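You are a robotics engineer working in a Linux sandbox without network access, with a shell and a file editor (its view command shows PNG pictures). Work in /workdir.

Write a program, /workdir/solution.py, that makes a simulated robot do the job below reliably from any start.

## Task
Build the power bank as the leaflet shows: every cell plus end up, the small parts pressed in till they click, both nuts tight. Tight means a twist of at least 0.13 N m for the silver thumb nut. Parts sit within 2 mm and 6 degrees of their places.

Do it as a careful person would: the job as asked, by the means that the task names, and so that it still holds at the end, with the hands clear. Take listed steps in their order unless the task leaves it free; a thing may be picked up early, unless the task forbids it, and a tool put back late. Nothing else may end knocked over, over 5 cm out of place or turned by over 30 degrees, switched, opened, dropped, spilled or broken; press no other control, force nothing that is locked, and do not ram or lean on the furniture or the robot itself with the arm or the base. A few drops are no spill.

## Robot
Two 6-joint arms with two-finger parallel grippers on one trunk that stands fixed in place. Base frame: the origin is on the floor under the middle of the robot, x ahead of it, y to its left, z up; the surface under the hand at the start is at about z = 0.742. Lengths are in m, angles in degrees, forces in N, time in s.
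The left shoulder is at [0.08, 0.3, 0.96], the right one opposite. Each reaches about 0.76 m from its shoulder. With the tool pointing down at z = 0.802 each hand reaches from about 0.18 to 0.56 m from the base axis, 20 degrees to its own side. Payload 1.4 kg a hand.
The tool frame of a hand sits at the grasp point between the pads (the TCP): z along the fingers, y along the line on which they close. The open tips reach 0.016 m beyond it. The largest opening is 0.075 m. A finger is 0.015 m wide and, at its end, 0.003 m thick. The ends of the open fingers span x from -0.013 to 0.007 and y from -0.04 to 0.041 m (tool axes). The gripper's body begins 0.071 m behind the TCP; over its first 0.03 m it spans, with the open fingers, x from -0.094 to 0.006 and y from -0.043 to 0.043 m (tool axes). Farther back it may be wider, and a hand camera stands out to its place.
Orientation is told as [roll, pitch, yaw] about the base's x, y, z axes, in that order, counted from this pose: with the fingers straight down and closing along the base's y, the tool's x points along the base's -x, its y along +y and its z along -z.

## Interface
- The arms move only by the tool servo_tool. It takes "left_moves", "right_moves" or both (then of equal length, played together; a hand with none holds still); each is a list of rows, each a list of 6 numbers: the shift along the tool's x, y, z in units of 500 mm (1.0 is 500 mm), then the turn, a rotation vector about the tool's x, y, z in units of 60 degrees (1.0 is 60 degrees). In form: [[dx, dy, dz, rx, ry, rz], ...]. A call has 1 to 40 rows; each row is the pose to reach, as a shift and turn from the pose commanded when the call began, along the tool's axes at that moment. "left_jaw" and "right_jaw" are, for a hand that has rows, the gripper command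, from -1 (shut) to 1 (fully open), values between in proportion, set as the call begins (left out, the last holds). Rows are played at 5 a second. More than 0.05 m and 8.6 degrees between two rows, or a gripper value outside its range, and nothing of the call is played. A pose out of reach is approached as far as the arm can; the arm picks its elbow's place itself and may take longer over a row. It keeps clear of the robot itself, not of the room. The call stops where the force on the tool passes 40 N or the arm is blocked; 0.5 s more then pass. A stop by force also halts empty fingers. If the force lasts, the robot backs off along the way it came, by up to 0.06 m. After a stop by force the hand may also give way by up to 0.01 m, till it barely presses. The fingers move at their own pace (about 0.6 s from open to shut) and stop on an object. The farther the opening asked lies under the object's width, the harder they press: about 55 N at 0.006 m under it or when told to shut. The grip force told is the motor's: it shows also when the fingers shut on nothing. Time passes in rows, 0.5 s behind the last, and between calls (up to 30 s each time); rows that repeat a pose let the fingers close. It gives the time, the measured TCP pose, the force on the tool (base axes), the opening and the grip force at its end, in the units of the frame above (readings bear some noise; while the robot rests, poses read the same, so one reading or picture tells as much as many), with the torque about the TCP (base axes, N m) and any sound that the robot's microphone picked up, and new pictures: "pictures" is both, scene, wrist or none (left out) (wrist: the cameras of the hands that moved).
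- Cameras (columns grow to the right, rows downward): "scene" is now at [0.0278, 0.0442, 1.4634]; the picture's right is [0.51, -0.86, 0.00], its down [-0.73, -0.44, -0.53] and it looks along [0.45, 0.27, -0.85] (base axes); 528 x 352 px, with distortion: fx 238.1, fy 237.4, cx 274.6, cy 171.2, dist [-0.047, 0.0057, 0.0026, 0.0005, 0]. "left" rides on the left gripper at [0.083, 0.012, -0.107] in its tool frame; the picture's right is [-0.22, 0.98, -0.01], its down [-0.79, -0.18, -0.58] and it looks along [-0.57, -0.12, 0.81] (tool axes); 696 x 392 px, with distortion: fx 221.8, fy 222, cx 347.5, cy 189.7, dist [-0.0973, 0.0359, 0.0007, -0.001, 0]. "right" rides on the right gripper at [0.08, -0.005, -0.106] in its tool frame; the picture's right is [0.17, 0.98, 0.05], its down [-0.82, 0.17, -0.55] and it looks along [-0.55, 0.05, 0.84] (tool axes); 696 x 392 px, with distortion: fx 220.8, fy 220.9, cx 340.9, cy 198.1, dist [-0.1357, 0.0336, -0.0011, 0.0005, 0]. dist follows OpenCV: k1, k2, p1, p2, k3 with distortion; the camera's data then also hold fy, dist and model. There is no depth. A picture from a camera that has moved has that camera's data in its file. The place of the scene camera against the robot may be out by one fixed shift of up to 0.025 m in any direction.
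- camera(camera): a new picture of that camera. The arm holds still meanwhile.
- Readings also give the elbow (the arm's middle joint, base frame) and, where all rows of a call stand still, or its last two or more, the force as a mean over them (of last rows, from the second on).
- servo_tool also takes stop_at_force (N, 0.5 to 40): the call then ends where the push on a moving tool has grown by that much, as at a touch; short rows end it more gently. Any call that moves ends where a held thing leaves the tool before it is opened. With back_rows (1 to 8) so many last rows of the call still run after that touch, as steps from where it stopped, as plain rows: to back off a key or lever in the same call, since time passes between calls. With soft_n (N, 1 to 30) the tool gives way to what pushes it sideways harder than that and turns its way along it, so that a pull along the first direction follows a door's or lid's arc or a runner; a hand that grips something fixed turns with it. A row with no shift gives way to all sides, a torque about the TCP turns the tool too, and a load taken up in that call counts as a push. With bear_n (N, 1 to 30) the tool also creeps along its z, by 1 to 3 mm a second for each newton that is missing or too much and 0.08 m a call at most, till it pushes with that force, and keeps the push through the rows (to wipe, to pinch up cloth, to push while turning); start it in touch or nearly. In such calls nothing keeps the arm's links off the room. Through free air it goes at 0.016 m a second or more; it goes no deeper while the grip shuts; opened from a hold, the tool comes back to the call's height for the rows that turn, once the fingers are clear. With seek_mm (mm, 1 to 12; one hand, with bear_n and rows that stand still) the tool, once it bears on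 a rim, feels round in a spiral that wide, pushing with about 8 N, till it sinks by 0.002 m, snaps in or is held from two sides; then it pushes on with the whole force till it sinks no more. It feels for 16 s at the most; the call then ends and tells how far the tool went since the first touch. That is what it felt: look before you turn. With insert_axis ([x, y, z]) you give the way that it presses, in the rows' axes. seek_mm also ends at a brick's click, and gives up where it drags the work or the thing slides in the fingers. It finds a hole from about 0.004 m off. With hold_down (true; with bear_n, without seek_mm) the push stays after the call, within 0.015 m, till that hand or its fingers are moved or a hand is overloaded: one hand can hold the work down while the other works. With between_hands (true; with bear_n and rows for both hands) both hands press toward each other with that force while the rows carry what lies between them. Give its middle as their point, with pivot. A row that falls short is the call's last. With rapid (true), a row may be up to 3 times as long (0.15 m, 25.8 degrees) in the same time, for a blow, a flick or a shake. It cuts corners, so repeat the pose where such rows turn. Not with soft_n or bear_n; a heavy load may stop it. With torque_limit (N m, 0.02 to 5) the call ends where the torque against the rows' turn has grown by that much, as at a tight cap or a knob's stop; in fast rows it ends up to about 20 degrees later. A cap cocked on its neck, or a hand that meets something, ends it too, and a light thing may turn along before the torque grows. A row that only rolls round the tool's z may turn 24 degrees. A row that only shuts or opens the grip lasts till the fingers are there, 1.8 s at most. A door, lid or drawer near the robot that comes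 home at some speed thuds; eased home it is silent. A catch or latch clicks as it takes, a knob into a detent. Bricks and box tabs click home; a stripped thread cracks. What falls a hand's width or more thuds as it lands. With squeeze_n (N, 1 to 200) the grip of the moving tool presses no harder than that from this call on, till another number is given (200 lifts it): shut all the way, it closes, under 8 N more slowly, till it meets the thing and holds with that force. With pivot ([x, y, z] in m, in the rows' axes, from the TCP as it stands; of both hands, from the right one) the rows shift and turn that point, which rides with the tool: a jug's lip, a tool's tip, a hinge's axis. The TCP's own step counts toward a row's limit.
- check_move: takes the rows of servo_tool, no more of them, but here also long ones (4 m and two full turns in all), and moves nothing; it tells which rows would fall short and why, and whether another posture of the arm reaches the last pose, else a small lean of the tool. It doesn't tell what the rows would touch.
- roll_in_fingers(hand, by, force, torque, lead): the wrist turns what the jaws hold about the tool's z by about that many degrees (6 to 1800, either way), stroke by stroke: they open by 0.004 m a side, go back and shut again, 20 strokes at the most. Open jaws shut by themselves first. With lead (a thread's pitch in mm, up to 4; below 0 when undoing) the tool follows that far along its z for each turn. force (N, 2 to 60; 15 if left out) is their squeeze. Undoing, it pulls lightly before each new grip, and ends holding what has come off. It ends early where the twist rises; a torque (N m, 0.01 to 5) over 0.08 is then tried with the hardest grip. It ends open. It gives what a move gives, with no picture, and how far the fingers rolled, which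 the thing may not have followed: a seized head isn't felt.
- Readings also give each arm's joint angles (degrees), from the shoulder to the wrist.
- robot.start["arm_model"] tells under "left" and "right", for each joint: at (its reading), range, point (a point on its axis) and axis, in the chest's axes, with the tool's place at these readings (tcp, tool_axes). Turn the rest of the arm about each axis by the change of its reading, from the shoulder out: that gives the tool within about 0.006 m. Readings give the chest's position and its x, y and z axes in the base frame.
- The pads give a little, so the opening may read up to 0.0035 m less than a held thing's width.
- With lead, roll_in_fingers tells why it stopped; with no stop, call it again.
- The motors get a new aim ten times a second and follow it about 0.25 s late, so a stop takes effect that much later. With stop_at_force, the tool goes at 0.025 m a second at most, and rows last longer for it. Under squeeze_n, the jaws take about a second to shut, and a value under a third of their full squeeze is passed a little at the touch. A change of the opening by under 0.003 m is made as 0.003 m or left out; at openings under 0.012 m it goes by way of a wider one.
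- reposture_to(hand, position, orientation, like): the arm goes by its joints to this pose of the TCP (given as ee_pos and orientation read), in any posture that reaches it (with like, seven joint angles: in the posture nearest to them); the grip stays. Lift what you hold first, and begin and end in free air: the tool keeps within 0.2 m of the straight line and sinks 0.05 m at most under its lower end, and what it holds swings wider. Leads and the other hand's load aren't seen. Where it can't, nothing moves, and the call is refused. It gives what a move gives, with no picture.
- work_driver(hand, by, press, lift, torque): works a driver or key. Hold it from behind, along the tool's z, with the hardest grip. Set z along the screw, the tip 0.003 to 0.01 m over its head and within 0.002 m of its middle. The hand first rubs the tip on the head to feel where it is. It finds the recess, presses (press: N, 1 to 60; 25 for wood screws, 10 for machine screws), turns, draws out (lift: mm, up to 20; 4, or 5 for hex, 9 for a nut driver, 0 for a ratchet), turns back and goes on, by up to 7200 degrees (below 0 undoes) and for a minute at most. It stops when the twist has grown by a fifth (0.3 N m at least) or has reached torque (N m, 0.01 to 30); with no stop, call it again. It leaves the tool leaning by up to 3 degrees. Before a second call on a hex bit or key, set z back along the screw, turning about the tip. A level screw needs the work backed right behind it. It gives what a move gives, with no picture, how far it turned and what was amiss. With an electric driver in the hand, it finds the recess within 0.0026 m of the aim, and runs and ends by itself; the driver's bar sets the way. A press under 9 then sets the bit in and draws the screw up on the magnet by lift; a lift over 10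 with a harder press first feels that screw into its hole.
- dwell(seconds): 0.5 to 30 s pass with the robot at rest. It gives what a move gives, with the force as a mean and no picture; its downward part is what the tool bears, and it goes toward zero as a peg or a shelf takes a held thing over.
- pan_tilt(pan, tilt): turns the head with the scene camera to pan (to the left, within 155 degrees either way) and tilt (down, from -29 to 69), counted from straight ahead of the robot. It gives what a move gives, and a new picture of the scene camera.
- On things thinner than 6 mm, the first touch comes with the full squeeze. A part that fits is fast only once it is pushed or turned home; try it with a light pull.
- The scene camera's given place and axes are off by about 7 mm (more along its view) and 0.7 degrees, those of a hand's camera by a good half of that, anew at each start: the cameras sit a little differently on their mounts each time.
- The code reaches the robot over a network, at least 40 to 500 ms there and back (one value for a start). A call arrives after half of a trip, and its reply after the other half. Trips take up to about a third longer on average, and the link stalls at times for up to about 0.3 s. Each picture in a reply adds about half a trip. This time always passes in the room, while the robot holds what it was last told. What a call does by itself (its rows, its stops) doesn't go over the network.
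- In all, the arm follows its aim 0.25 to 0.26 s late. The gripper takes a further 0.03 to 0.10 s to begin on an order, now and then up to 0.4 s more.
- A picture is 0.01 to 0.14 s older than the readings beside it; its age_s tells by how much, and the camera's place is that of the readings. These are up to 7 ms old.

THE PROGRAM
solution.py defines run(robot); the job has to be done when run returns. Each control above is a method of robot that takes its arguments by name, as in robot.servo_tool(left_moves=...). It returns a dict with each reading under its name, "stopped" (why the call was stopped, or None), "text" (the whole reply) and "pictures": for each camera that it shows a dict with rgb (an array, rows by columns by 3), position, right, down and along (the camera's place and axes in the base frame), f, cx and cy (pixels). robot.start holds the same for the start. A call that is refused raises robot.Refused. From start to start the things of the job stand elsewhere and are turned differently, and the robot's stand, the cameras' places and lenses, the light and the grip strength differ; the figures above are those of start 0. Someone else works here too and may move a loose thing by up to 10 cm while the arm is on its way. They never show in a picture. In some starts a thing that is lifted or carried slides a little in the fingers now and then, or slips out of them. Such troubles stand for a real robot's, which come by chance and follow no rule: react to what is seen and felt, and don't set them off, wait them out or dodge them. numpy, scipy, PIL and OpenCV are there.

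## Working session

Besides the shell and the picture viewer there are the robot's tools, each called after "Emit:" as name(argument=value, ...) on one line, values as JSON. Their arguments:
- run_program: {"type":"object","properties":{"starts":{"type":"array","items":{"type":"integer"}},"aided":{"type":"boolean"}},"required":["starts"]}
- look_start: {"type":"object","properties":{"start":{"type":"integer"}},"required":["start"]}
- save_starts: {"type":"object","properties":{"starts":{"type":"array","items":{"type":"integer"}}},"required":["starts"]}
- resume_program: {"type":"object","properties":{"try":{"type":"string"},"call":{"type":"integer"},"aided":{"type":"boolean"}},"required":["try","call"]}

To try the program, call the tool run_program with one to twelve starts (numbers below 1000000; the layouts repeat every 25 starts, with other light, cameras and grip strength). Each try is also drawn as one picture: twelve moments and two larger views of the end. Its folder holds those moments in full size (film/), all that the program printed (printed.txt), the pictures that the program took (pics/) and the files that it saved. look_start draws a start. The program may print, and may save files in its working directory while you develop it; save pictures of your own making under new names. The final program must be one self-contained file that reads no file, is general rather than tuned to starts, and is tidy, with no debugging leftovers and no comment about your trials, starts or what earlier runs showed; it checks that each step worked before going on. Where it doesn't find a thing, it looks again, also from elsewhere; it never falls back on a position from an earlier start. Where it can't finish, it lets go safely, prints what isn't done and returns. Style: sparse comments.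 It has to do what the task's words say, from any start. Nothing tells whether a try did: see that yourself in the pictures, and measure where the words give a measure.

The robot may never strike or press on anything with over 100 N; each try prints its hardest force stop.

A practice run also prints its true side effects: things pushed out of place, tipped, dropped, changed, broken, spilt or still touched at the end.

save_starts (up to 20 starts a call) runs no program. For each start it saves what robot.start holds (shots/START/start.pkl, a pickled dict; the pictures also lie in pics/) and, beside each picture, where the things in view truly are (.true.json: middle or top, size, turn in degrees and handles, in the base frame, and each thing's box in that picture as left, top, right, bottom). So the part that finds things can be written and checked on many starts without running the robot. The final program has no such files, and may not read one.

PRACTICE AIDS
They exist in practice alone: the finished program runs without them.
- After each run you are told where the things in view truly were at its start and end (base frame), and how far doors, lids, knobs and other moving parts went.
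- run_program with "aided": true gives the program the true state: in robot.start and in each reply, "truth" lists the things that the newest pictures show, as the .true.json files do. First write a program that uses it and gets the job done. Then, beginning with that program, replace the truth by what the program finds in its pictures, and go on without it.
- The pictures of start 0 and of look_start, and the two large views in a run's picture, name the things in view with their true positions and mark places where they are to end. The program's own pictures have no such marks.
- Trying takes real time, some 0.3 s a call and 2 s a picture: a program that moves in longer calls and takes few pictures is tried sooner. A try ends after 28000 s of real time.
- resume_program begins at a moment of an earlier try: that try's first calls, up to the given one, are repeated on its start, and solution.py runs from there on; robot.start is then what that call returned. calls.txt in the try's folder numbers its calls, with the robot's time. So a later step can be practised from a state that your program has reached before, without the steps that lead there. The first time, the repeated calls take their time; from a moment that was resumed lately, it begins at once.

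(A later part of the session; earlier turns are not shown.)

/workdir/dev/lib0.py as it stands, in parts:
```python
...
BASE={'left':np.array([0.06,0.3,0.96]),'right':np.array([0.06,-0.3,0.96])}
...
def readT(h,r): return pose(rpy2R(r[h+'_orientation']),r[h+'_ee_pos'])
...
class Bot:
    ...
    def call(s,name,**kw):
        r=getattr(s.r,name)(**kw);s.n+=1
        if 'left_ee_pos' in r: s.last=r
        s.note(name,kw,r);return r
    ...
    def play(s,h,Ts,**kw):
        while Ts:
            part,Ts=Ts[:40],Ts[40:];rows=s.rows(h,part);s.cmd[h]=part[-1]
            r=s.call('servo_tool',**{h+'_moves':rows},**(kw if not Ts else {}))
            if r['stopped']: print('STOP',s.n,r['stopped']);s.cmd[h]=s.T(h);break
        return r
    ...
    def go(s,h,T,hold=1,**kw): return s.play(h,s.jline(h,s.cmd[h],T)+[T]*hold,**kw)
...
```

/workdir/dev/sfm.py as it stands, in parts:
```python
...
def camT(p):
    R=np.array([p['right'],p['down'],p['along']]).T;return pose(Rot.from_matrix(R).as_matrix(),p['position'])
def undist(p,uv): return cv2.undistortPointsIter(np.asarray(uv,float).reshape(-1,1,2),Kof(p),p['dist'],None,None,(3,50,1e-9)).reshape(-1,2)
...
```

View /workdir/v/a.png

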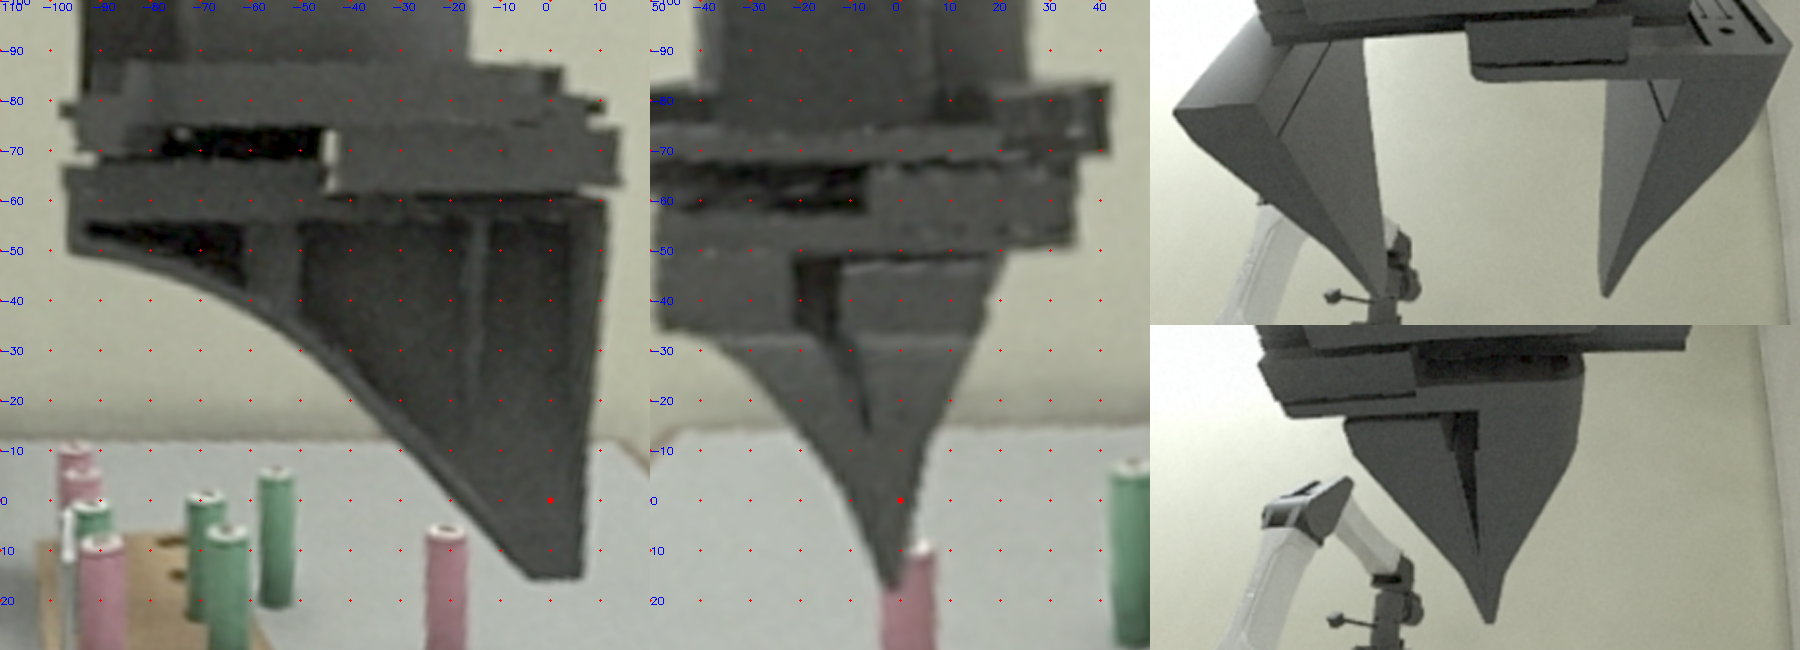

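```bash
mkdir -p /workdir/src; cd /workdir; cat > src/00_geom.py <<'E'
"""Builds the power bank with two arms, guided by the hand cameras."""
import itertools

import cv2
import numpy as np
import scipy.sparse as sparse
from scipy import ndimage
from scipy.spatial import cKDTree
from scipy.spatial.transform import Rotation

cv2.setNumThreads(1)

MM = 0.001
DEG = np.pi / 180
UP = np.array([0.0, 0.0, 1.0])
TABLE_GUESS = 0.742


class Trouble(Exception):
    """A step did not work out."""


# ---------------------------------------------------------------- geometry

def rot(axis, angle):
    angle = np.asarray(angle, float)
    i, j = (axis + 1) % 3, (axis + 2) % 3
    R = np.zeros(angle.shape + (3, 3))
    R[..., axis, axis] = 1
    R[..., i, i] = R[..., j, j] = np.cos(angle)
    R[..., j, i] = np.sin(angle)
    R[..., i, j] = -np.sin(angle)
    return R


def pose(R=np.eye(3), p=(0, 0, 0)):
    R, p = np.asarray(R), np.asarray(p)
    T = np.zeros(np.broadcast_shapes(R.shape[:-2], p.shape[:-1]) + (4, 4))
    T[..., :3, :3], T[..., :3, 3], T[..., 3, 3] = R, p, 1
    return T


def shift(x=0.0, y=0.0, z=0.0):
    return pose(p=(x, y, z))


def spin(axis, angle):
    return pose(rot(axis, angle))


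def inv(T):
    R = np.swapaxes(T[..., :3, :3], -1, -2)
    return pose(R, -(R @ T[..., :3, 3:])[..., 0])


def apply(T, points):
    points = np.asarray(points, float)
    if T.ndim == 2:
        return points @ T[:3, :3].T + T[:3, 3]
    return points @ np.swapaxes(T[..., :3, :3], -1, -2) + T[..., None, :3, 3]


def nudge(d):
    return pose(cv2.Rodrigues(np.asarray(d[3:6], float))[0], d[:3])


def offset(A, B):
    """Shift and rotation vector that lead from pose A to pose B, in A's axes."""
    D = inv(A) @ B
    return np.r_[D[:3, 3], Rotation.from_matrix(D[:3, :3]).as_rotvec()]


def about(point, R):
    return pose(R, point - R @ point)


def skew(v):
    S = np.zeros(v.shape[:-1] + (3, 3))
    S[..., 2, 1], S[..., 0, 2], S[..., 1, 0] = v[..., 0], v[..., 1], v[..., 2]
    return S - np.swapaxes(S, -1, -2)


def norm(v):
    return np.sqrt((np.asarray(v) ** 2).sum(-1))


def unit(v):
    return v / (norm(v)[..., None] + 1e-12)


def wrap(angle, period=2 * np.pi):
    return (angle + period / 2) % period - period / 2


def heading(T):
    return np.arctan2(T[1, 0], T[0, 0])


def tool_axes(yaw, tilt, roll=0.0):
    """Fingers down, leaned by tilt away from the camera towards the direction yaw."""
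    return rot(2, yaw) @ rot(0, roll) @ rot(1, np.pi - np.asarray(tilt))


# ---------------------------------------------------------------- arm kinematics

UPPER, FORE, CRANK = 0.264, np.hypot(0.245, 0.06), np.arctan2(0.06, 0.245)
SHOULDER, WRIST = 0.02, 0.074
HAND = np.array([0.044, 0.0, 0.1663])


def chain(base, q):
    """Tool pose, and a point and the axis of every joint."""
    Z = rot(2, q[0])
    slopes = q[1], q[1] + q[2] - CRANK, q[1] + q[2] + q[3]
    points = [base, base + SHOULDER * Z[:, 0]]
    for length, slope in zip((UPPER, FORE, WRIST), slopes):
        points.append(points[-1] + length * (np.sin(slope) * Z[:, 0] + np.cos(slope) * UP))
    W = Z @ rot(1, slopes[2]) @ rot(0, q[4])
    R = W @ rot(2, q[5])
    axes = [UP, Z[:, 1], Z[:, 1], Z[:, 1], W[:, 0], W[:, 2]]
    return pose(R, points[-1] + R @ HAND), np.array(points + points[-1:]), np.array(axes)


def forward(base, q):
    return chain(base, q)[0]


def jacobian(base, q, point=None):
    T, points, axes = chain(base, q)
    return np.c_[np.cross(axes, (T[:3, 3] if point is None else point) - points), axes].T


def inverse(base, T):
    """Joint angles for tool poses, and the angle left to the nearest limit."""
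    R = T[..., :3, :3]
    W = T[..., :3, 3] - R @ HAND - base
    q1 = np.arctan2(W[..., 1], W[..., 0])
    M = rot(2, -q1) @ R
    q5 = -np.arcsin(np.clip(M[..., 1, 2], -1, 1))
    q6 = np.arctan2(M[..., 1, 0], M[..., 1, 1])
    slope = np.arctan2(M[..., 0, 2], M[..., 2, 2]) % (2 * np.pi)
    r = np.hypot(W[..., 0], W[..., 1]) - SHOULDER - WRIST * np.sin(slope)
    z = W[..., 2] - WRIST * np.cos(slope)
    c = (r * r + z * z - UPPER ** 2 - FORE ** 2) / (2 * UPPER * FORE)
    bend = np.arccos(np.clip(c, -1, 1))
    q2 = np.arctan2(r, z) - np.arctan2(FORE * np.sin(bend), UPPER + FORE * np.cos(bend))
    q4 = slope - q2 - bend - CRANK
    room = np.min([118 * DEG - abs(q6), 88 * DEG - abs(q5), 88 * DEG - abs(q4), 118 * DEG - q2,
                   100 * DEG - abs(q1), 140 * DEG - bend, (bend - 10 * DEG) / 2 - np.maximum(c - 1, 0)], axis=0)
    return np.stack([q1, q2, bend + CRANK, q4, q5, q6], -1), room


def gravity_torque(base, q):
    T, P, axes = chain(base, q)
    centres = np.array([(P[1] + P[2]) / 2, (P[2] + P[3]) / 2, P[4], P[4] + 0.03 * axes[5],
                        apply(T, [-0.035, 0, -0.09])])
    weights = -9.81 * np.array([1.47, 0.98, 0.47, 0.4, 0.7]) * (np.arange(1, 6) >= np.arange(6)[:, None])
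    levers = weights @ centres - weights.sum(1)[:, None] * P
    return (np.cross(levers, UP) * axes).sum(1)
E
cat > dev/rec.py <<'E'
import json,os
class Rec:
    """logs every call of the robot"""
    def __init__(s,robot):
        s._r=robot;s.start=robot.start;s.Refused=robot.Refused;s._f=open('log.jsonl','w');s.n=0;s.truth=robot.start.get('truth');s.tag=''
        s._note('start',{},robot.start)
    def _note(s,name,kw,r):
        d={k:v for k,v in r.items() if k not in('pictures','arm_model')};d.update(call=name,n=s.n,kw=kw,pics=list(r.get('pictures') or []),tag=s.tag)
        if r.get('truth'): s.truth=r['truth']
        s._f.write(json.dumps(d,default=lambda a:a.tolist())+'\n');s._f.flush()
    def __getattr__(s,name):
        f=getattr(s._r,name)
        def g(**kw):
            r=f(**kw);s.n+=1;s._note(name,kw,r);return r
        return g
E
cat > solution.py <<'E'
import sys; sys.path.insert(0,'/workdir/dev')
exec(open('/workdir/src/00_geom.py').read())
from rec import Rec
import lib0,sfm
SURVEY=[(55,.30,5,0,75),(45,.46,30,-20,50),(22,.50,25,-60,25),(10,.42,-10,-95,75),(20,.33,0,0,50),(0,.36,10,50,25),(-8,.46,15,85,75),(-20,.45,25,35,50),(0,.52,40,10,75),(8,.40,25,-10,25)]
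def run(robot):
    robot=Rec(robot)
    class B(lib0.Bot):
        def __init__(s): s.r=robot;s.last=robot.start;s.cmd={h:lib0.readT(h,s.last) for h in lib0.BASE};s.n=0
        def note(s,*a): pass
    b=B();d=DEG*np.array([0.4,1.0,-0.9,0.65,0.6,0.55])
    park={h:pose(tool_axes(s*55*DEG,10*DEG),[0.2,s*0.5,1.0]) for h,s in(('left',1),('right',-1))}
    for h in park: b.go(h,park[h])
    p=b.call('camera',camera='scene')['pictures']['scene'];c=p['rgb'].astype(float)+4;c/=np.median(c[100:250,150:380].reshape(-1,3),0)
    def where(m):
        v,u=np.nonzero(m);n=sfm.undist(p,np.c_[u,v]);T=sfm.camT(p);r=np.c_[n,np.ones(len(n))]@T[:3,:3].T;P=T[:3,3]+r*(0.75-T[2,3])/r[:,2:]
        return np.median(P,0)
    mat=where((c[...,2]>1.6*c[...,0])&(c[...,2]>0.5));a=np.arctan2(mat[1],mat[0])*0.6
    centre=mat+0.2*np.array([-np.sin(a),np.cos(a),0]);print(mat,centre)
    for h,s in(('left',1),('right',-1)):
        base=lib0.BASE[h];bear=np.arctan2(*(centre-base)[1::-1])
        for out,r,tilt,yaw,gap in SURVEY:
            a=s*min(s*bear+out*DEG,40*DEG);T=pose(tool_axes(a+s*yaw*DEG,tilt*DEG),[base[0]+r*np.cos(a),base[1]+r*np.sin(a),0.925])
            while inverse(base,T)[1]<5*DEG: T[:2,3]-=0.01*np.array([np.cos(a),np.sin(a)]);print('in',out)
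            q=inverse(base,T)[0]
            b.go(h,T,hold=0,**{h+'_jaw':gap/37.5-1});b.play(h,[forward(base,q+k*d) for k in np.linspace(2,0,10)*(-1)**np.arange(10)],pictures='wrist')
        b.go(h,park[h])
E
```

```text
(no output)
```

Emit:
run_program(starts=[0,1,2,3,4,5,6,7,8,9,10,11], aided=true)

```text
start 0: the program ran to its end; ended at 129 s after 45 calls; force stops 0; side effects: none; picture: runs/010_start0/film.png
truly, at the start (base frame, m): pink round cell middle [0.352, 0.479, 0.772], turned -164.0 degrees; pink round cell middle [0.628, 0.405, 0.772], turned -110.0 degrees; pink round cell middle [0.41, 0.459, 0.777], turned -52.0 degrees; pink round cell middle [0.336, 0.253, 0.772], turned -50.0 degrees; green round cell middle [0.456, 0.472, 0.777], turned -120.0 degrees; green round cell middle [0.527, 0.318, 0.772], turned 95.0 degrees; green round cell middle [0.273, 0.509, 0.772], turned 155.0 degrees; green round cell middle [0.423, 0.414, 0.777], turned -56.0 degrees; teal case sleeve middle [0.583, 0.472, 0.775], turned -2.0 degrees; yellow contact plate middle [0.574, 0.048, 0.756], turned -74.0 degrees; black top plate middle [0.616, 0.225, 0.755], turned -63.0 degrees; blue charge board middle [0.503, 0.068, 0.756], turned 88.0 degrees; white port block middle [0.703, 0.037, 0.749], turned -147.0 degrees; square lamp chip middle [0.522, -0.065, 0.756], turned 122.0 degrees; silver thumb nut middle [0.388, 0.141, 0.748], turned 63.0 degrees; silver thumb nut middle [0.366, 0.198, 0.748], turned -158.0 degrees
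truly, at the end (base frame, m): pink round cell middle [0.352, 0.479, 0.772], turned -164.0 degrees; pink round cell middle [0.628, 0.405, 0.772], turned -110.0 degrees; pink round cell middle [0.41, 0.459, 0.777], turned -52.0 degrees; pink round cell middle [0.336, 0.253, 0.772], turned -50.0 degrees; green round cell middle [0.456, 0.472, 0.777], turned -120.0 degrees; green round cell middle [0.527, 0.318, 0.772], turned 95.0 degrees; green round cell middle [0.273, 0.509, 0.772], turned 155.0 degrees; green round cell middle [0.423, 0.414, 0.777], turned -56.0 degrees; teal case sleeve middle [0.583, 0.472, 0.775], turned -2.0 degrees; yellow contact plate middle [0.574, 0.048, 0.756], turned -74.0 degrees; black top plate middle [0.616, 0.225, 0.755], turned -63.0 degrees; blue charge board middle [0.503, 0.068, 0.756], turned 88.0 degrees; white port block middle [0.703, 0.037, 0.749], turned -147.0 degrees; square lamp chip middle [0.522, -0.065, 0.756], turned 122.0 degrees; silver thumb nut middle [0.388, 0.141, 0.748], turned 63.0 degrees; silver thumb nut middle [0.366, 0.198, 0.748], turned -158.0 degrees
[0.51 0.01 0.75] [0.5  0.21 0.75]

start 1: the program ran to its end; ended at 123 s after 45 calls; force stops 0; side effects: none; picture: runs/010_start1/film.png
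truly, at the start (base frame, m): pink round cell middle [0.494, 0.647, 0.767], turned -4.0 degrees; pink round cell middle [0.465, 0.513, 0.772], turned -152.0 degrees; pink round cell middle [0.278, 0.578, 0.767], turned 40.0 degrees; pink round cell middle [0.357, 0.46, 0.767], turned 89.0 degrees; green round cell middle [0.468, 0.565, 0.772], turned 55.0 degrees; green round cell middle [0.463, 0.462, 0.772], turned -17.0 degrees; green round cell middle [0.419, 0.697, 0.767], turned -106.0 degrees; green round cell middle [0.28, 0.476, 0.767], turned 109.0 degrees; teal case sleeve middle [0.294, 0.339, 0.769], turned 36.0 degrees; yellow contact plate middle [0.649, 0.172, 0.748], turned 86.0 degrees; black top plate middle [0.549, 0.352, 0.748], turned -98.0 degrees; blue charge board middle [0.576, 0.189, 0.748], turned 105.0 degrees; white port block middle [0.339, 0.158, 0.741], turned -108.0 degrees; square lamp chip middle [0.59, 0.061, 0.748], turned 70.0 degrees; silver thumb nut middle [0.335, 0.253, 0.74], turned -35.0 degrees; silver thumb nut middle [0.255, 0.097, 0.74], turned -56.0 degrees
truly, at the end (base frame, m): pink round cell middle [0.494, 0.647, 0.767], turned -4.0 degrees; pink round cell middle [0.465, 0.513, 0.772], turned -152.0 degrees; pink round cell middle [0.278, 0.578, 0.767], turned 40.0 degrees; pink round cell middle [0.357, 0.46, 0.767], turned 89.0 degrees; green round cell middle [0.468, 0.565, 0.772], turned 55.0 degrees; green round cell middle [0.463, 0.462, 0.772], turned -17.0 degrees; green round cell middle [0.419, 0.697, 0.767], turned -106.0 degrees; green round cell middle [0.28, 0.476, 0.767], turned 109.0 degrees; teal case sleeve middle [0.294, 0.339, 0.769], turned 36.0 degrees; yellow contact plate middle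 [0.649, 0.172, 0.748], turned 86.0 degrees; black top plate middle [0.549, 0.352, 0.748], turned -98.0 degrees; blue charge board middle [0.576, 0.189, 0.748], turned 105.0 degrees; white port block middle [0.339, 0.158, 0.741], turned -108.0 degrees; square lamp chip middle [0.59, 0.061, 0.748], turned 70.0 degrees; silver thumb nut middle [0.335, 0.253, 0.74], turned -35.0 degrees; silver thumb nut middle [0.255, 0.097, 0.74], turned -56.0 degrees
[0.57 0.1  0.75] [0.55 0.3  0.75]

start 2: the program ran to its end; ended at 112 s after 45 calls; force stops 0; side effects: none; picture: runs/010_start2/film.png
truly, at the start (base frame, m): pink round cell middle [0.579, 0.262, 0.77], turned -67.0 degrees; pink round cell middle [0.526, 0.172, 0.77], turned 69.0 degrees; pink round cell middle [0.396, 0.24, 0.765], turned -170.0 degrees; pink round cell middle [0.605, 0.307, 0.77], turned -25.0 degrees; green round cell middle [0.481, 0.198, 0.77], turned -76.0 degrees; green round cell middle [0.507, 0.243, 0.77], turned -180.0 degrees; green round cell middle [0.493, 0.307, 0.765], turned 133.0 degrees; green round cell middle [0.553, 0.217, 0.77], turned 55.0 degrees; teal case sleeve middle [0.671, 0.271, 0.768], turned 60.0 degrees; yellow contact plate middle [0.569, -0.159, 0.746], turned 90.0 degrees; black top plate middle [0.648, 0.093, 0.746], turned 121.0 degrees; blue charge board middle [0.494, -0.126, 0.746], turned -107.0 degrees; white port block middle [0.506, -0.289, 0.742], turned -125.0 degrees; square lamp chip middle [0.486, -0.254, 0.746], turned 101.0 degrees; silver thumb nut middle [0.555, 0.13, 0.738], turned -19.0 degrees; silver thumb nut middle [0.466, -0.203, 0.742], turned 91.0 degrees
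truly, at the end (base frame, m): pink round cell middle [0.579, 0.262, 0.77], turned -67.0 degrees; pink round cell middle [0.526, 0.172, 0.77], turned 69.0 degrees; pink round cell middle [0.396, 0.24, 0.765], turned -170.0 degrees; pink round cell middle [0.605, 0.307, 0.77], turned -25.0 degrees; green round cell middle [0.481, 0.198, 0.77], turned -76.0 degrees; green round cell middle [0.507, 0.243, 0.77], turned -180.0 degrees; green round cell middle [0.493, 0.307, 0.765], turned 133.0 degrees; green round cell middle [0.553, 0.217, 0.77], turned 55.0 degrees; teal case sleeve middle [0.671, 0.271, 0.768], turned 60.0 degrees; yellow contact plate middle [0.569, -0.159, 0.746], turned 90.0 degrees; black top plate middle [0.648, 0.093, 0.746], turned 121.0 degrees; blue charge board middle [0.494, -0.126, 0.746], turned -107.0 degrees; white port block middle [0.506, -0.289, 0.742], turned -125.0 degrees; square lamp chip middle [0.486, -0.254, 0.746], turned 101.0 degrees; silver thumb nut middle [0.555, 0.13, 0.738], turned -19.0 degrees; silver thumb nut middle [0.466, -0.203, 0.742], turned 91.0 degrees
[ 0.48 -0.18  0.75] [0.52 0.02 0.75]

start 3: the program ran to its end; ended at 107 s after 45 calls; force stops 0; side effects: none; picture: runs/010_start3/film.png
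truly, at the start (base frame, m): pink round cell middle [0.544, 0.504, 0.782], turned -107.0 degrees; pink round cell middle [0.536, 0.28, 0.787], turned 163.0 degrees; pink round cell middle [0.331, 0.328, 0.782], turned 155.0 degrees; pink round cell middle [0.419, 0.228, 0.757], turned -86.0 degrees; green round cell middle [0.532, 0.385, 0.787], turned 33.0 degrees; green round cell middle [0.534, 0.333, 0.787], turned 89.0 degrees; green round cell middle [0.415, 0.485, 0.782], turned 17.0 degrees; green round cell middle [0.287, 0.263, 0.782], turned -122.0 degrees; teal case sleeve middle [0.64, 0.39, 0.784], turned -97.0 degrees; yellow contact plate middle [0.614, -0.047, 0.761], turned 91.0 degrees; black top plate middle [0.622, 0.209, 0.762], turned -90.0 degrees; blue charge board middle [0.544, -0.015, 0.761], turned 86.0 degrees; white port block middle [0.353, 0.076, 0.755], turned -72.0 degrees; square lamp chip middle [0.553, -0.157, 0.761], turned -106.0 degrees; silver thumb nut middle [0.667, -0.003, 0.754], turned -139.0 degrees; silver thumb nut middle [0.396, 0.139, 0.754], turned 143.0 degrees
truly, at the end (base frame, m): pink round cell middle [0.544, 0.504, 0.782], turned -107.0 degrees; pink round cell middle [0.536, 0.28, 0.787], turned 163.0 degrees; pink round cell middle [0.331, 0.328, 0.782], turned 155.0 degrees; pink round cell middle [0.419, 0.228, 0.757], turned -86.0 degrees; green round cell middle [0.532, 0.385, 0.787], turned 33.0 degrees; green round cell middle [0.534, 0.333, 0.787], turned 89.0 degrees; green round cell middle [0.415, 0.485, 0.782], turned 17.0 degrees; green round cell middle [0.287, 0.263, 0.782], turned -122.0 degrees; teal case sleeve middle [0.64, 0.39, 0.784], turned -97.0 degrees; yellow contact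 plate middle [0.614, -0.047, 0.761], turned 91.0 degrees; black top plate middle [0.622, 0.209, 0.762], turned -90.0 degrees; blue charge board middle [0.544, -0.015, 0.761], turned 86.0 degrees; white port block middle [0.353, 0.076, 0.755], turned -72.0 degrees; square lamp chip middle [0.553, -0.157, 0.761], turned -106.0 degrees; silver thumb nut middle [0.667, -0.003, 0.754], turned -139.0 degrees; silver thumb nut middle [0.396, 0.139, 0.754], turned 143.0 degrees
[ 0.54 -0.07  0.75] [0.56 0.13 0.75]

start 4: the program ran to its end; ended at 114 s after 45 calls; force stops 0; side effects: none; picture: runs/010_start4/film.png
truly, at the start (base frame, m): pink round cell middle [0.6, 0.214, 0.782], turned -169.0 degrees; pink round cell middle [0.651, -0.011, 0.782], turned 152.0 degrees; pink round cell middle [0.482, 0.115, 0.787], turned 6.0 degrees; pink round cell middle [0.481, 0.064, 0.787], turned 17.0 degrees; green round cell middle [0.533, 0.114, 0.787], turned -135.0 degrees; green round cell middle [0.531, 0.012, 0.787], turned -148.0 degrees; green round cell middle [0.433, 0.228, 0.782], turned 53.0 degrees; green round cell middle [0.48, 0.013, 0.787], turned -74.0 degrees; teal case sleeve middle [0.727, 0.078, 0.784], turned -124.0 degrees; yellow contact plate middle [0.572, -0.308, 0.762], turned 95.0 degrees; black top plate middle [0.604, -0.107, 0.764], turned 94.0 degrees; blue charge board middle [0.507, -0.258, 0.762], turned -109.0 degrees; white port block middle [0.303, -0.194, 0.757], turned -57.0 degrees; square lamp chip middle [0.468, -0.391, 0.762], turned 81.0 degrees; silver thumb nut middle [0.503, -0.367, 0.759], turned -155.0 degrees; silver thumb nut middle [0.353, -0.388, 0.756], turned 53.0 degrees
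truly, at the end (base frame, m): pink round cell middle [0.6, 0.214, 0.782], turned -169.0 degrees; pink round cell middle [0.651, -0.011, 0.782], turned 152.0 degrees; pink round cell middle [0.482, 0.115, 0.787], turned 6.0 degrees; pink round cell middle [0.481, 0.064, 0.787], turned 17.0 degrees; green round cell middle [0.533, 0.114, 0.787], turned -135.0 degrees; green round cell middle [0.531, 0.012, 0.787], turned -148.0 degrees; green round cell middle [0.433, 0.228, 0.782], turned 53.0 degrees; green round cell middle [0.48, 0.013, 0.787], turned -74.0 degrees; teal case sleeve middle [0.727, 0.078, 0.784], turned -124.0 degrees; yellow contact plate middle [0.572, -0.308, 0.762], turned 95.0 degrees; black top plate middle [0.604, -0.107, 0.764], turned 94.0 degrees; blue charge board middle [0.507, -0.258, 0.762], turned -109.0 degrees; white port block middle [0.303, -0.194, 0.757], turned -57.0 degrees; square lamp chip middle [0.468, -0.391, 0.762], turned 81.0 degrees; silver thumb nut middle [0.503, -0.367, 0.759], turned -155.0 degrees; silver thumb nut middle [0.353, -0.388, 0.756], turned 53.0 degrees
[ 0.49 -0.27  0.75] [ 0.55 -0.08  0.75]

start 5: the program ran to its end; ended at 107 s after 45 calls; force stops 0; side effects: none; picture: runs/010_start5/film.png
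truly, at the start (base frame, m): pink round cell middle [0.484, 0.38, 0.768], turned 66.0 degrees; pink round cell middle [0.53, 0.388, 0.768], turned -63.0 degrees; pink round cell middle [0.545, 0.295, 0.768], turned 139.0 degrees; pink round cell middle [0.491, 0.334, 0.768], turned 60.0 degrees; green round cell middle [0.538, 0.341, 0.768], turned -35.0 degrees; green round cell middle [0.523, 0.434, 0.768], turned 24.0 degrees; green round cell middle [0.322, 0.285, 0.763], turned -8.0 degrees; green round cell middle [0.499, 0.287, 0.768], turned 37.0 degrees; teal case sleeve middle [0.621, 0.351, 0.765], turned 104.0 degrees; yellow contact plate middle [0.704, -0.018, 0.746], turned -93.0 degrees; black top plate middle [0.671, 0.168, 0.746], turned -70.0 degrees; blue charge board middle [0.63, -0.017, 0.746], turned 122.0 degrees; white port block middle [0.426, 0.042, 0.74], turned -10.0 degrees; silver thumb nut middle [0.538, 0.223, 0.74], turned 80.0 degrees; silver thumb nut middle [0.54, -0.015, 0.743], turned -93.0 degrees; white lamp dome middle [0.543, -0.158, 0.741], turned -116.0 degrees
truly, at the end (base frame, m): pink round cell middle [0.484, 0.38, 0.768], turned 66.0 degrees; pink round cell middle [0.53, 0.388, 0.768], turned -63.0 degrees; pink round cell middle [0.545, 0.295, 0.768], turned 139.0 degrees; pink round cell middle [0.491, 0.334, 0.768], turned 60.0 degrees; green round cell middle [0.538, 0.341, 0.768], turned -35.0 degrees; green round cell middle [0.523, 0.434, 0.768], turned 24.0 degrees; green round cell middle [0.322, 0.285, 0.763], turned -8.0 degrees; green round cell middle [0.499, 0.287, 0.768], turned 37.0 degrees; teal case sleeve middle [0.621, 0.351, 0.765], turned 104.0 degrees; yellow contact plate middle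 [0.704, -0.018, 0.746], turned -93.0 degrees; black top plate middle [0.671, 0.168, 0.746], turned -70.0 degrees; blue charge board middle [0.63, -0.017, 0.746], turned 122.0 degrees; white port block middle [0.426, 0.042, 0.74], turned -10.0 degrees; square lamp chip middle [0.665, -0.142, 0.746], turned -74.0 degrees; silver thumb nut middle [0.538, 0.223, 0.74], turned 80.0 degrees; silver thumb nut middle [0.54, -0.015, 0.743], turned -93.0 degrees
[ 0.61 -0.08  0.75] [0.62 0.12 0.75]

start 6: the program ran to its end; ended at 123 s after 45 calls; force stops 0; side effects: none; picture: runs/010_start6/film.png
truly, at the start (base frame, m): pink round cell middle [0.478, 0.394, 0.781], turned 12.0 degrees; pink round cell middle [0.431, 0.395, 0.781], turned 27.0 degrees; pink round cell middle [0.429, 0.301, 0.781], turned 78.0 degrees; pink round cell middle [0.461, 0.194, 0.776], turned -85.0 degrees; green round cell middle [0.477, 0.347, 0.781], turned -38.0 degrees; green round cell middle [0.43, 0.348, 0.781], turned 71.0 degrees; green round cell middle [0.476, 0.301, 0.781], turned 63.0 degrees; green round cell middle [0.476, 0.254, 0.781], turned 156.0 degrees; teal case sleeve middle [0.593, 0.325, 0.779], turned 98.0 degrees; yellow contact plate middle [0.686, -0.089, 0.761], turned 102.0 degrees; black top plate middle [0.651, 0.104, 0.761], turned 100.0 degrees; blue charge board middle [0.608, -0.073, 0.761], turned 85.0 degrees; white port block middle [0.417, -0.034, 0.753], turned -38.0 degrees; silver thumb nut middle [0.438, 0.091, 0.752], turned 61.0 degrees; white lamp dome middle [0.483, -0.131, 0.755], turned 29.0 degrees; red push button middle [0.457, 0.023, 0.753], turned 60.0 degrees
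truly, at the end (base frame, m): pink round cell middle [0.478, 0.394, 0.781], turned 12.0 degrees; pink round cell middle [0.431, 0.395, 0.781], turned 27.0 degrees; pink round cell middle [0.429, 0.301, 0.781], turned 78.0 degrees; pink round cell middle [0.461, 0.194, 0.776], turned -85.0 degrees; green round cell middle [0.477, 0.347, 0.781], turned -38.0 degrees; green round cell middle [0.43, 0.348, 0.781], turned 71.0 degrees; green round cell middle [0.476, 0.301, 0.781], turned 63.0 degrees; green round cell middle [0.476, 0.254, 0.781], turned 156.0 degrees; teal case sleeve middle [0.593, 0.325, 0.779], turned 98.0 degrees; yellow contact plate middle [0.686, -0.089, 0.761], turned 102.0 degrees; black top plate middle [0.651, 0.104, 0.761], turned 100.0 degrees; blue charge board middle [0.608, -0.073, 0.761], turned 85.0 degrees; white port block middle [0.417, -0.034, 0.753], turned -38.0 degrees; square lamp chip middle [0.629, -0.199, 0.761], turned 97.0 degrees; silver thumb nut middle [0.438, 0.091, 0.752], turned 61.0 degrees; silver thumb nut middle [0.761, -0.055, 0.752], turned 102.0 degrees
[ 0.61 -0.11  0.75] [0.63 0.09 0.75]

start 7: the program ran to its end; ended at 114 s after 45 calls; force stops 0; side effects: none; picture: runs/010_start7/film.png
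truly, at the start (base frame, m): pink round cell middle [0.608, 0.293, 0.765], turned -163.0 degrees; pink round cell middle [0.438, 0.25, 0.77], turned -92.0 degrees; pink round cell middle [0.431, 0.203, 0.77], turned -125.0 degrees; pink round cell middle [0.423, 0.155, 0.77], turned -24.0 degrees; green round cell middle [0.576, 0.188, 0.765], turned -45.0 degrees; green round cell middle [0.47, 0.148, 0.77], turned -120.0 degrees; green round cell middle [0.488, 0.362, 0.765], turned -51.0 degrees; green round cell middle [0.478, 0.195, 0.77], turned -63.0 degrees; teal case sleeve middle [0.65, 0.205, 0.768], turned -75.0 degrees; yellow contact plate middle [0.615, -0.176, 0.748], turned -134.0 degrees; black top plate middle [0.654, 0.034, 0.748], turned -87.0 degrees; blue charge board middle [0.555, -0.131, 0.748], turned -117.0 degrees; white port block middle [0.546, -0.277, 0.746], turned 160.0 degrees; square lamp chip middle [0.51, -0.267, 0.748], turned 50.0 degrees; silver thumb nut middle [0.352, -0.191, 0.74], turned -117.0 degrees; silver thumb nut middle [0.334, 0.035, 0.74], turned 164.0 degrees
truly, at the end (base frame, m): pink round cell middle [0.608, 0.293, 0.765], turned -163.0 degrees; pink round cell middle [0.438, 0.25, 0.77], turned -92.0 degrees; pink round cell middle [0.431, 0.203, 0.77], turned -125.0 degrees; pink round cell middle [0.423, 0.155, 0.77], turned -24.0 degrees; green round cell middle [0.576, 0.188, 0.765], turned -45.0 degrees; green round cell middle [0.47, 0.148, 0.77], turned -120.0 degrees; green round cell middle [0.488, 0.362, 0.765], turned -51.0 degrees; green round cell middle [0.478, 0.195, 0.77], turned -63.0 degrees; teal case sleeve middle [0.65, 0.205, 0.768], turned -75.0 degrees; yellow contact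 plate middle [0.615, -0.176, 0.748], turned -134.0 degrees; black top plate middle [0.654, 0.034, 0.748], turned -87.0 degrees; blue charge board middle [0.555, -0.131, 0.748], turned -117.0 degrees; white port block middle [0.546, -0.277, 0.746], turned 160.0 degrees; square lamp chip middle [0.51, -0.267, 0.748], turned 50.0 degrees; silver thumb nut middle [0.352, -0.191, 0.74], turned -117.0 degrees; silver thumb nut middle [0.334, 0.035, 0.74], turned 164.0 degrees
[ 0.54 -0.19  0.75] [0.58 0.01 0.75]

start 8: the program ran to its end; ended at 109 s after 45 calls; force stops 0; side effects: none; picture: runs/010_start8/film.png
truly, at the start (base frame, m): pink round cell middle [0.51, 0.075, 0.782], turned -61.0 degrees; pink round cell middle [0.47, 0.046, 0.782], turned 116.0 degrees; pink round cell middle [0.481, 0.116, 0.782], turned -127.0 degrees; pink round cell middle [0.43, 0.017, 0.782], turned 120.0 degrees; green round cell middle [0.551, 0.105, 0.782], turned 103.0 degrees; green round cell middle [0.4, 0.057, 0.782], turned 96.0 degrees; green round cell middle [0.661, 0.178, 0.777], turned -135.0 degrees; green round cell middle [0.441, 0.086, 0.782], turned -55.0 degrees; teal case sleeve middle [0.647, 0.036, 0.78], turned -39.0 degrees; yellow contact plate middle [0.448, -0.35, 0.758], turned 30.0 degrees; black top plate middle [0.598, -0.185, 0.759], turned -141.0 degrees; blue charge board middle [0.4, -0.287, 0.758], turned -132.0 degrees; white port block middle [0.27, -0.231, 0.752], turned 150.0 degrees; square lamp chip middle [0.331, -0.384, 0.758], turned 53.0 degrees; silver thumb nut middle [0.374, 0.0, 0.751], turned 23.0 degrees; silver thumb nut middle [0.391, -0.139, 0.751], turned 63.0 degrees
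truly, at the end (base frame, m): pink round cell middle [0.51, 0.075, 0.782], turned -61.0 degrees; pink round cell middle [0.47, 0.046, 0.782], turned 116.0 degrees; pink round cell middle [0.481, 0.116, 0.782], turned -127.0 degrees; pink round cell middle [0.43, 0.017, 0.782], turned 120.0 degrees; green round cell middle [0.551, 0.105, 0.782], turned 103.0 degrees; green round cell middle [0.4, 0.057, 0.782], turned 96.0 degrees; green round cell middle [0.661, 0.178, 0.777], turned -135.0 degrees; green round cell middle [0.441, 0.086, 0.782], turned -55.0 degrees; teal case sleeve middle [0.647, 0.036, 0.78], turned -39.0 degrees; yellow contact plate middle [0.448, -0.35, 0.758], turned 30.0 degrees; black top plate middle [0.598, -0.185, 0.759], turned -141.0 degrees; blue charge board middle [0.4, -0.287, 0.758], turned -132.0 degrees; white port block middle [0.27, -0.231, 0.752], turned 150.0 degrees; square lamp chip middle [0.331, -0.384, 0.758], turned 53.0 degrees; silver thumb nut middle [0.374, 0.0, 0.751], turned 23.0 degrees; silver thumb nut middle [0.391, -0.139, 0.751], turned 63.0 degrees
[ 0.38 -0.31  0.75] [ 0.46 -0.13  0.75]

start 9: the program ran to its end; ended at 114 s after 45 calls; force stops 0; side effects: none; picture: runs/010_start9/film.png
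truly, at the start (base frame, m): pink round cell middle [0.525, 0.222, 0.786], turned -123.0 degrees; pink round cell middle [0.469, 0.182, 0.786], turned -51.0 degrees; pink round cell middle [0.509, 0.126, 0.786], turned -77.0 degrees; pink round cell middle [0.461, 0.134, 0.786], turned -76.0 degrees; green round cell middle [0.485, 0.279, 0.786], turned -57.0 degrees; green round cell middle [0.477, 0.231, 0.786], turned -121.0 degrees; green round cell middle [0.534, 0.271, 0.786], turned -111.0 degrees; green round cell middle [0.517, 0.174, 0.786], turned -91.0 degrees; teal case sleeve middle [0.616, 0.159, 0.783], turned 69.0 degrees; yellow contact plate middle [0.601, -0.233, 0.764], turned -83.0 degrees; black top plate middle [0.639, -0.052, 0.763], turned 66.0 degrees; blue charge board middle [0.539, -0.188, 0.764], turned 92.0 degrees; white port block middle [0.305, -0.169, 0.756], turned -148.0 degrees; square lamp chip middle [0.506, -0.322, 0.764], turned 80.0 degrees; silver thumb nut middle [0.486, -0.334, 0.76], turned -35.0 degrees; silver thumb nut middle [0.402, -0.08, 0.755], turned -14.0 degrees
truly, at the end (base frame, m): pink round cell middle [0.525, 0.222, 0.786], turned -123.0 degrees; pink round cell middle [0.469, 0.182, 0.786], turned -51.0 degrees; pink round cell middle [0.509, 0.126, 0.786], turned -77.0 degrees; pink round cell middle [0.461, 0.134, 0.786], turned -76.0 degrees; green round cell middle [0.485, 0.279, 0.786], turned -57.0 degrees; green round cell middle [0.477, 0.231, 0.786], turned -121.0 degrees; green round cell middle [0.534, 0.271, 0.786], turned -111.0 degrees; green round cell middle [0.517, 0.174, 0.786], turned -91.0 degrees; teal case sleeve middle [0.616, 0.159, 0.783], turned 69.0 degrees; yellow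 contact plate middle [0.601, -0.233, 0.764], turned -83.0 degrees; black top plate middle [0.639, -0.052, 0.763], turned 66.0 degrees; blue charge board middle [0.539, -0.188, 0.764], turned 92.0 degrees; white port block middle [0.305, -0.169, 0.756], turned -148.0 degrees; square lamp chip middle [0.506, -0.322, 0.764], turned 80.0 degrees; silver thumb nut middle [0.486, -0.334, 0.76], turned -35.0 degrees; silver thumb nut middle [0.402, -0.08, 0.755], turned -14.0 degrees
[ 0.54 -0.26  0.75] [ 0.59 -0.07  0.75]

start 10: the program ran to its end; ended at 125 s after 45 calls; force stops 0; side effects: none; picture: runs/010_start10/film.png
truly, at the start (base frame, m): pink round cell middle [0.523, 0.34, 0.78], turned -34.0 degrees; pink round cell middle [0.493, 0.303, 0.78], turned -143.0 degrees; pink round cell middle [0.597, 0.28, 0.78], turned -156.0 degrees; pink round cell middle [0.53, 0.273, 0.78], turned -83.0 degrees; green round cell middle [0.487, 0.37, 0.78], turned -31.0 degrees; green round cell middle [0.56, 0.31, 0.78], turned -18.0 degrees; green round cell middle [0.305, 0.287, 0.776], turned 53.0 degrees; green round cell middle [0.567, 0.243, 0.78], turned 11.0 degrees; teal case sleeve middle [0.467, 0.495, 0.778], turned -156.0 degrees; yellow contact plate middle [0.648, -0.065, 0.758], turned 112.0 degrees; black top plate middle [0.613, 0.131, 0.758], turned 87.0 degrees; blue charge board middle [0.573, -0.032, 0.758], turned 90.0 degrees; white port block middle [0.394, 0.101, 0.752], turned -67.0 degrees; square lamp chip middle [0.575, -0.183, 0.758], turned -91.0 degrees; silver thumb nut middle [0.516, -0.128, 0.755], turned 11.0 degrees; silver thumb nut middle [0.428, -0.281, 0.751], turned -145.0 degrees
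truly, at the end (base frame, m): pink round cell middle [0.523, 0.34, 0.78], turned -34.0 degrees; pink round cell middle [0.493, 0.303, 0.78], turned -143.0 degrees; pink round cell middle [0.597, 0.28, 0.78], turned -156.0 degrees; pink round cell middle [0.53, 0.273, 0.78], turned -83.0 degrees; green round cell middle [0.487, 0.37, 0.78], turned -31.0 degrees; green round cell middle [0.56, 0.31, 0.78], turned -18.0 degrees; green round cell middle [0.305, 0.287, 0.776], turned 53.0 degrees; green round cell middle [0.567, 0.243, 0.78], turned 11.0 degrees; teal case sleeve middle [0.467, 0.495, 0.778], turned -156.0 degrees; yellow contact plate middle [0.648, -0.065, 0.758], turned 112.0 degrees; black top plate middle [0.613, 0.131, 0.758], turned 87.0 degrees; blue charge board middle [0.573, -0.032, 0.758], turned 90.0 degrees; white port block middle [0.394, 0.101, 0.752], turned -67.0 degrees; square lamp chip middle [0.575, -0.183, 0.758], turned -91.0 degrees; silver thumb nut middle [0.516, -0.128, 0.755], turned 11.0 degrees; silver thumb nut middle [0.428, -0.281, 0.751], turned -145.0 degrees
[ 0.56 -0.1   0.75] [0.59 0.09 0.75]

start 11: the program ran to its end; ended at 125 s after 45 calls; force stops 0; side effects: none; picture: runs/010_start11/film.png
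truly, at the start (base frame, m): pink round cell middle [0.689, 0.167, 0.78], turned -104.0 degrees; pink round cell middle [0.565, 0.022, 0.785], turned -107.0 degrees; pink round cell middle [0.576, 0.092, 0.785], turned 159.0 degrees; pink round cell middle [0.474, -0.026, 0.78], turned -69.0 degrees; green round cell middle [0.605, 0.051, 0.785], turned 9.0 degrees; green round cell middle [0.396, -0.015, 0.78], turned -150.0 degrees; green round cell middle [0.58, 0.147, 0.78], turned 60.0 degrees; green round cell middle [0.461, 0.08, 0.78], turned 152.0 degrees; teal case sleeve middle [0.738, 0.045, 0.782], turned -139.0 degrees; yellow contact plate middle [0.431, -0.346, 0.762], turned -123.0 degrees; black top plate middle [0.564, -0.175, 0.761], turned -123.0 degrees; blue charge board middle [0.391, -0.292, 0.762], turned 44.0 degrees; white port block middle [0.323, -0.143, 0.755], turned 160.0 degrees; square lamp chip middle [0.328, -0.404, 0.762], turned 63.0 degrees; silver thumb nut middle [0.366, -0.418, 0.758], turned 72.0 degrees; silver thumb nut middle [0.375, -0.485, 0.754], turned 55.0 degrees
truly, at the end (base frame, m): pink round cell middle [0.689, 0.167, 0.78], turned -104.0 degrees; pink round cell middle [0.565, 0.022, 0.785], turned -107.0 degrees; pink round cell middle [0.576, 0.092, 0.785], turned 159.0 degrees; pink round cell middle [0.474, -0.026, 0.78], turned -69.0 degrees; green round cell middle [0.605, 0.051, 0.785], turned 9.0 degrees; green round cell middle [0.396, -0.015, 0.78], turned -150.0 degrees; green round cell middle [0.58, 0.147, 0.78], turned 60.0 degrees; green round cell middle [0.461, 0.08, 0.78], turned 152.0 degrees; teal case sleeve middle [0.738, 0.045, 0.782], turned -139.0 degrees; yellow contact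 plate middle [0.431, -0.346, 0.762], turned -123.0 degrees; black top plate middle [0.564, -0.175, 0.761], turned -123.0 degrees; blue charge board middle [0.391, -0.292, 0.762], turned 44.0 degrees; white port block middle [0.323, -0.143, 0.755], turned 160.0 degrees; square lamp chip middle [0.328, -0.404, 0.762], turned 63.0 degrees; silver thumb nut middle [0.366, -0.418, 0.758], turned 72.0 degrees; silver thumb nut middle [0.375, -0.485, 0.754], turned 55.0 degrees
[ 0.35 -0.34  0.75] [ 0.44 -0.16  0.75]
```

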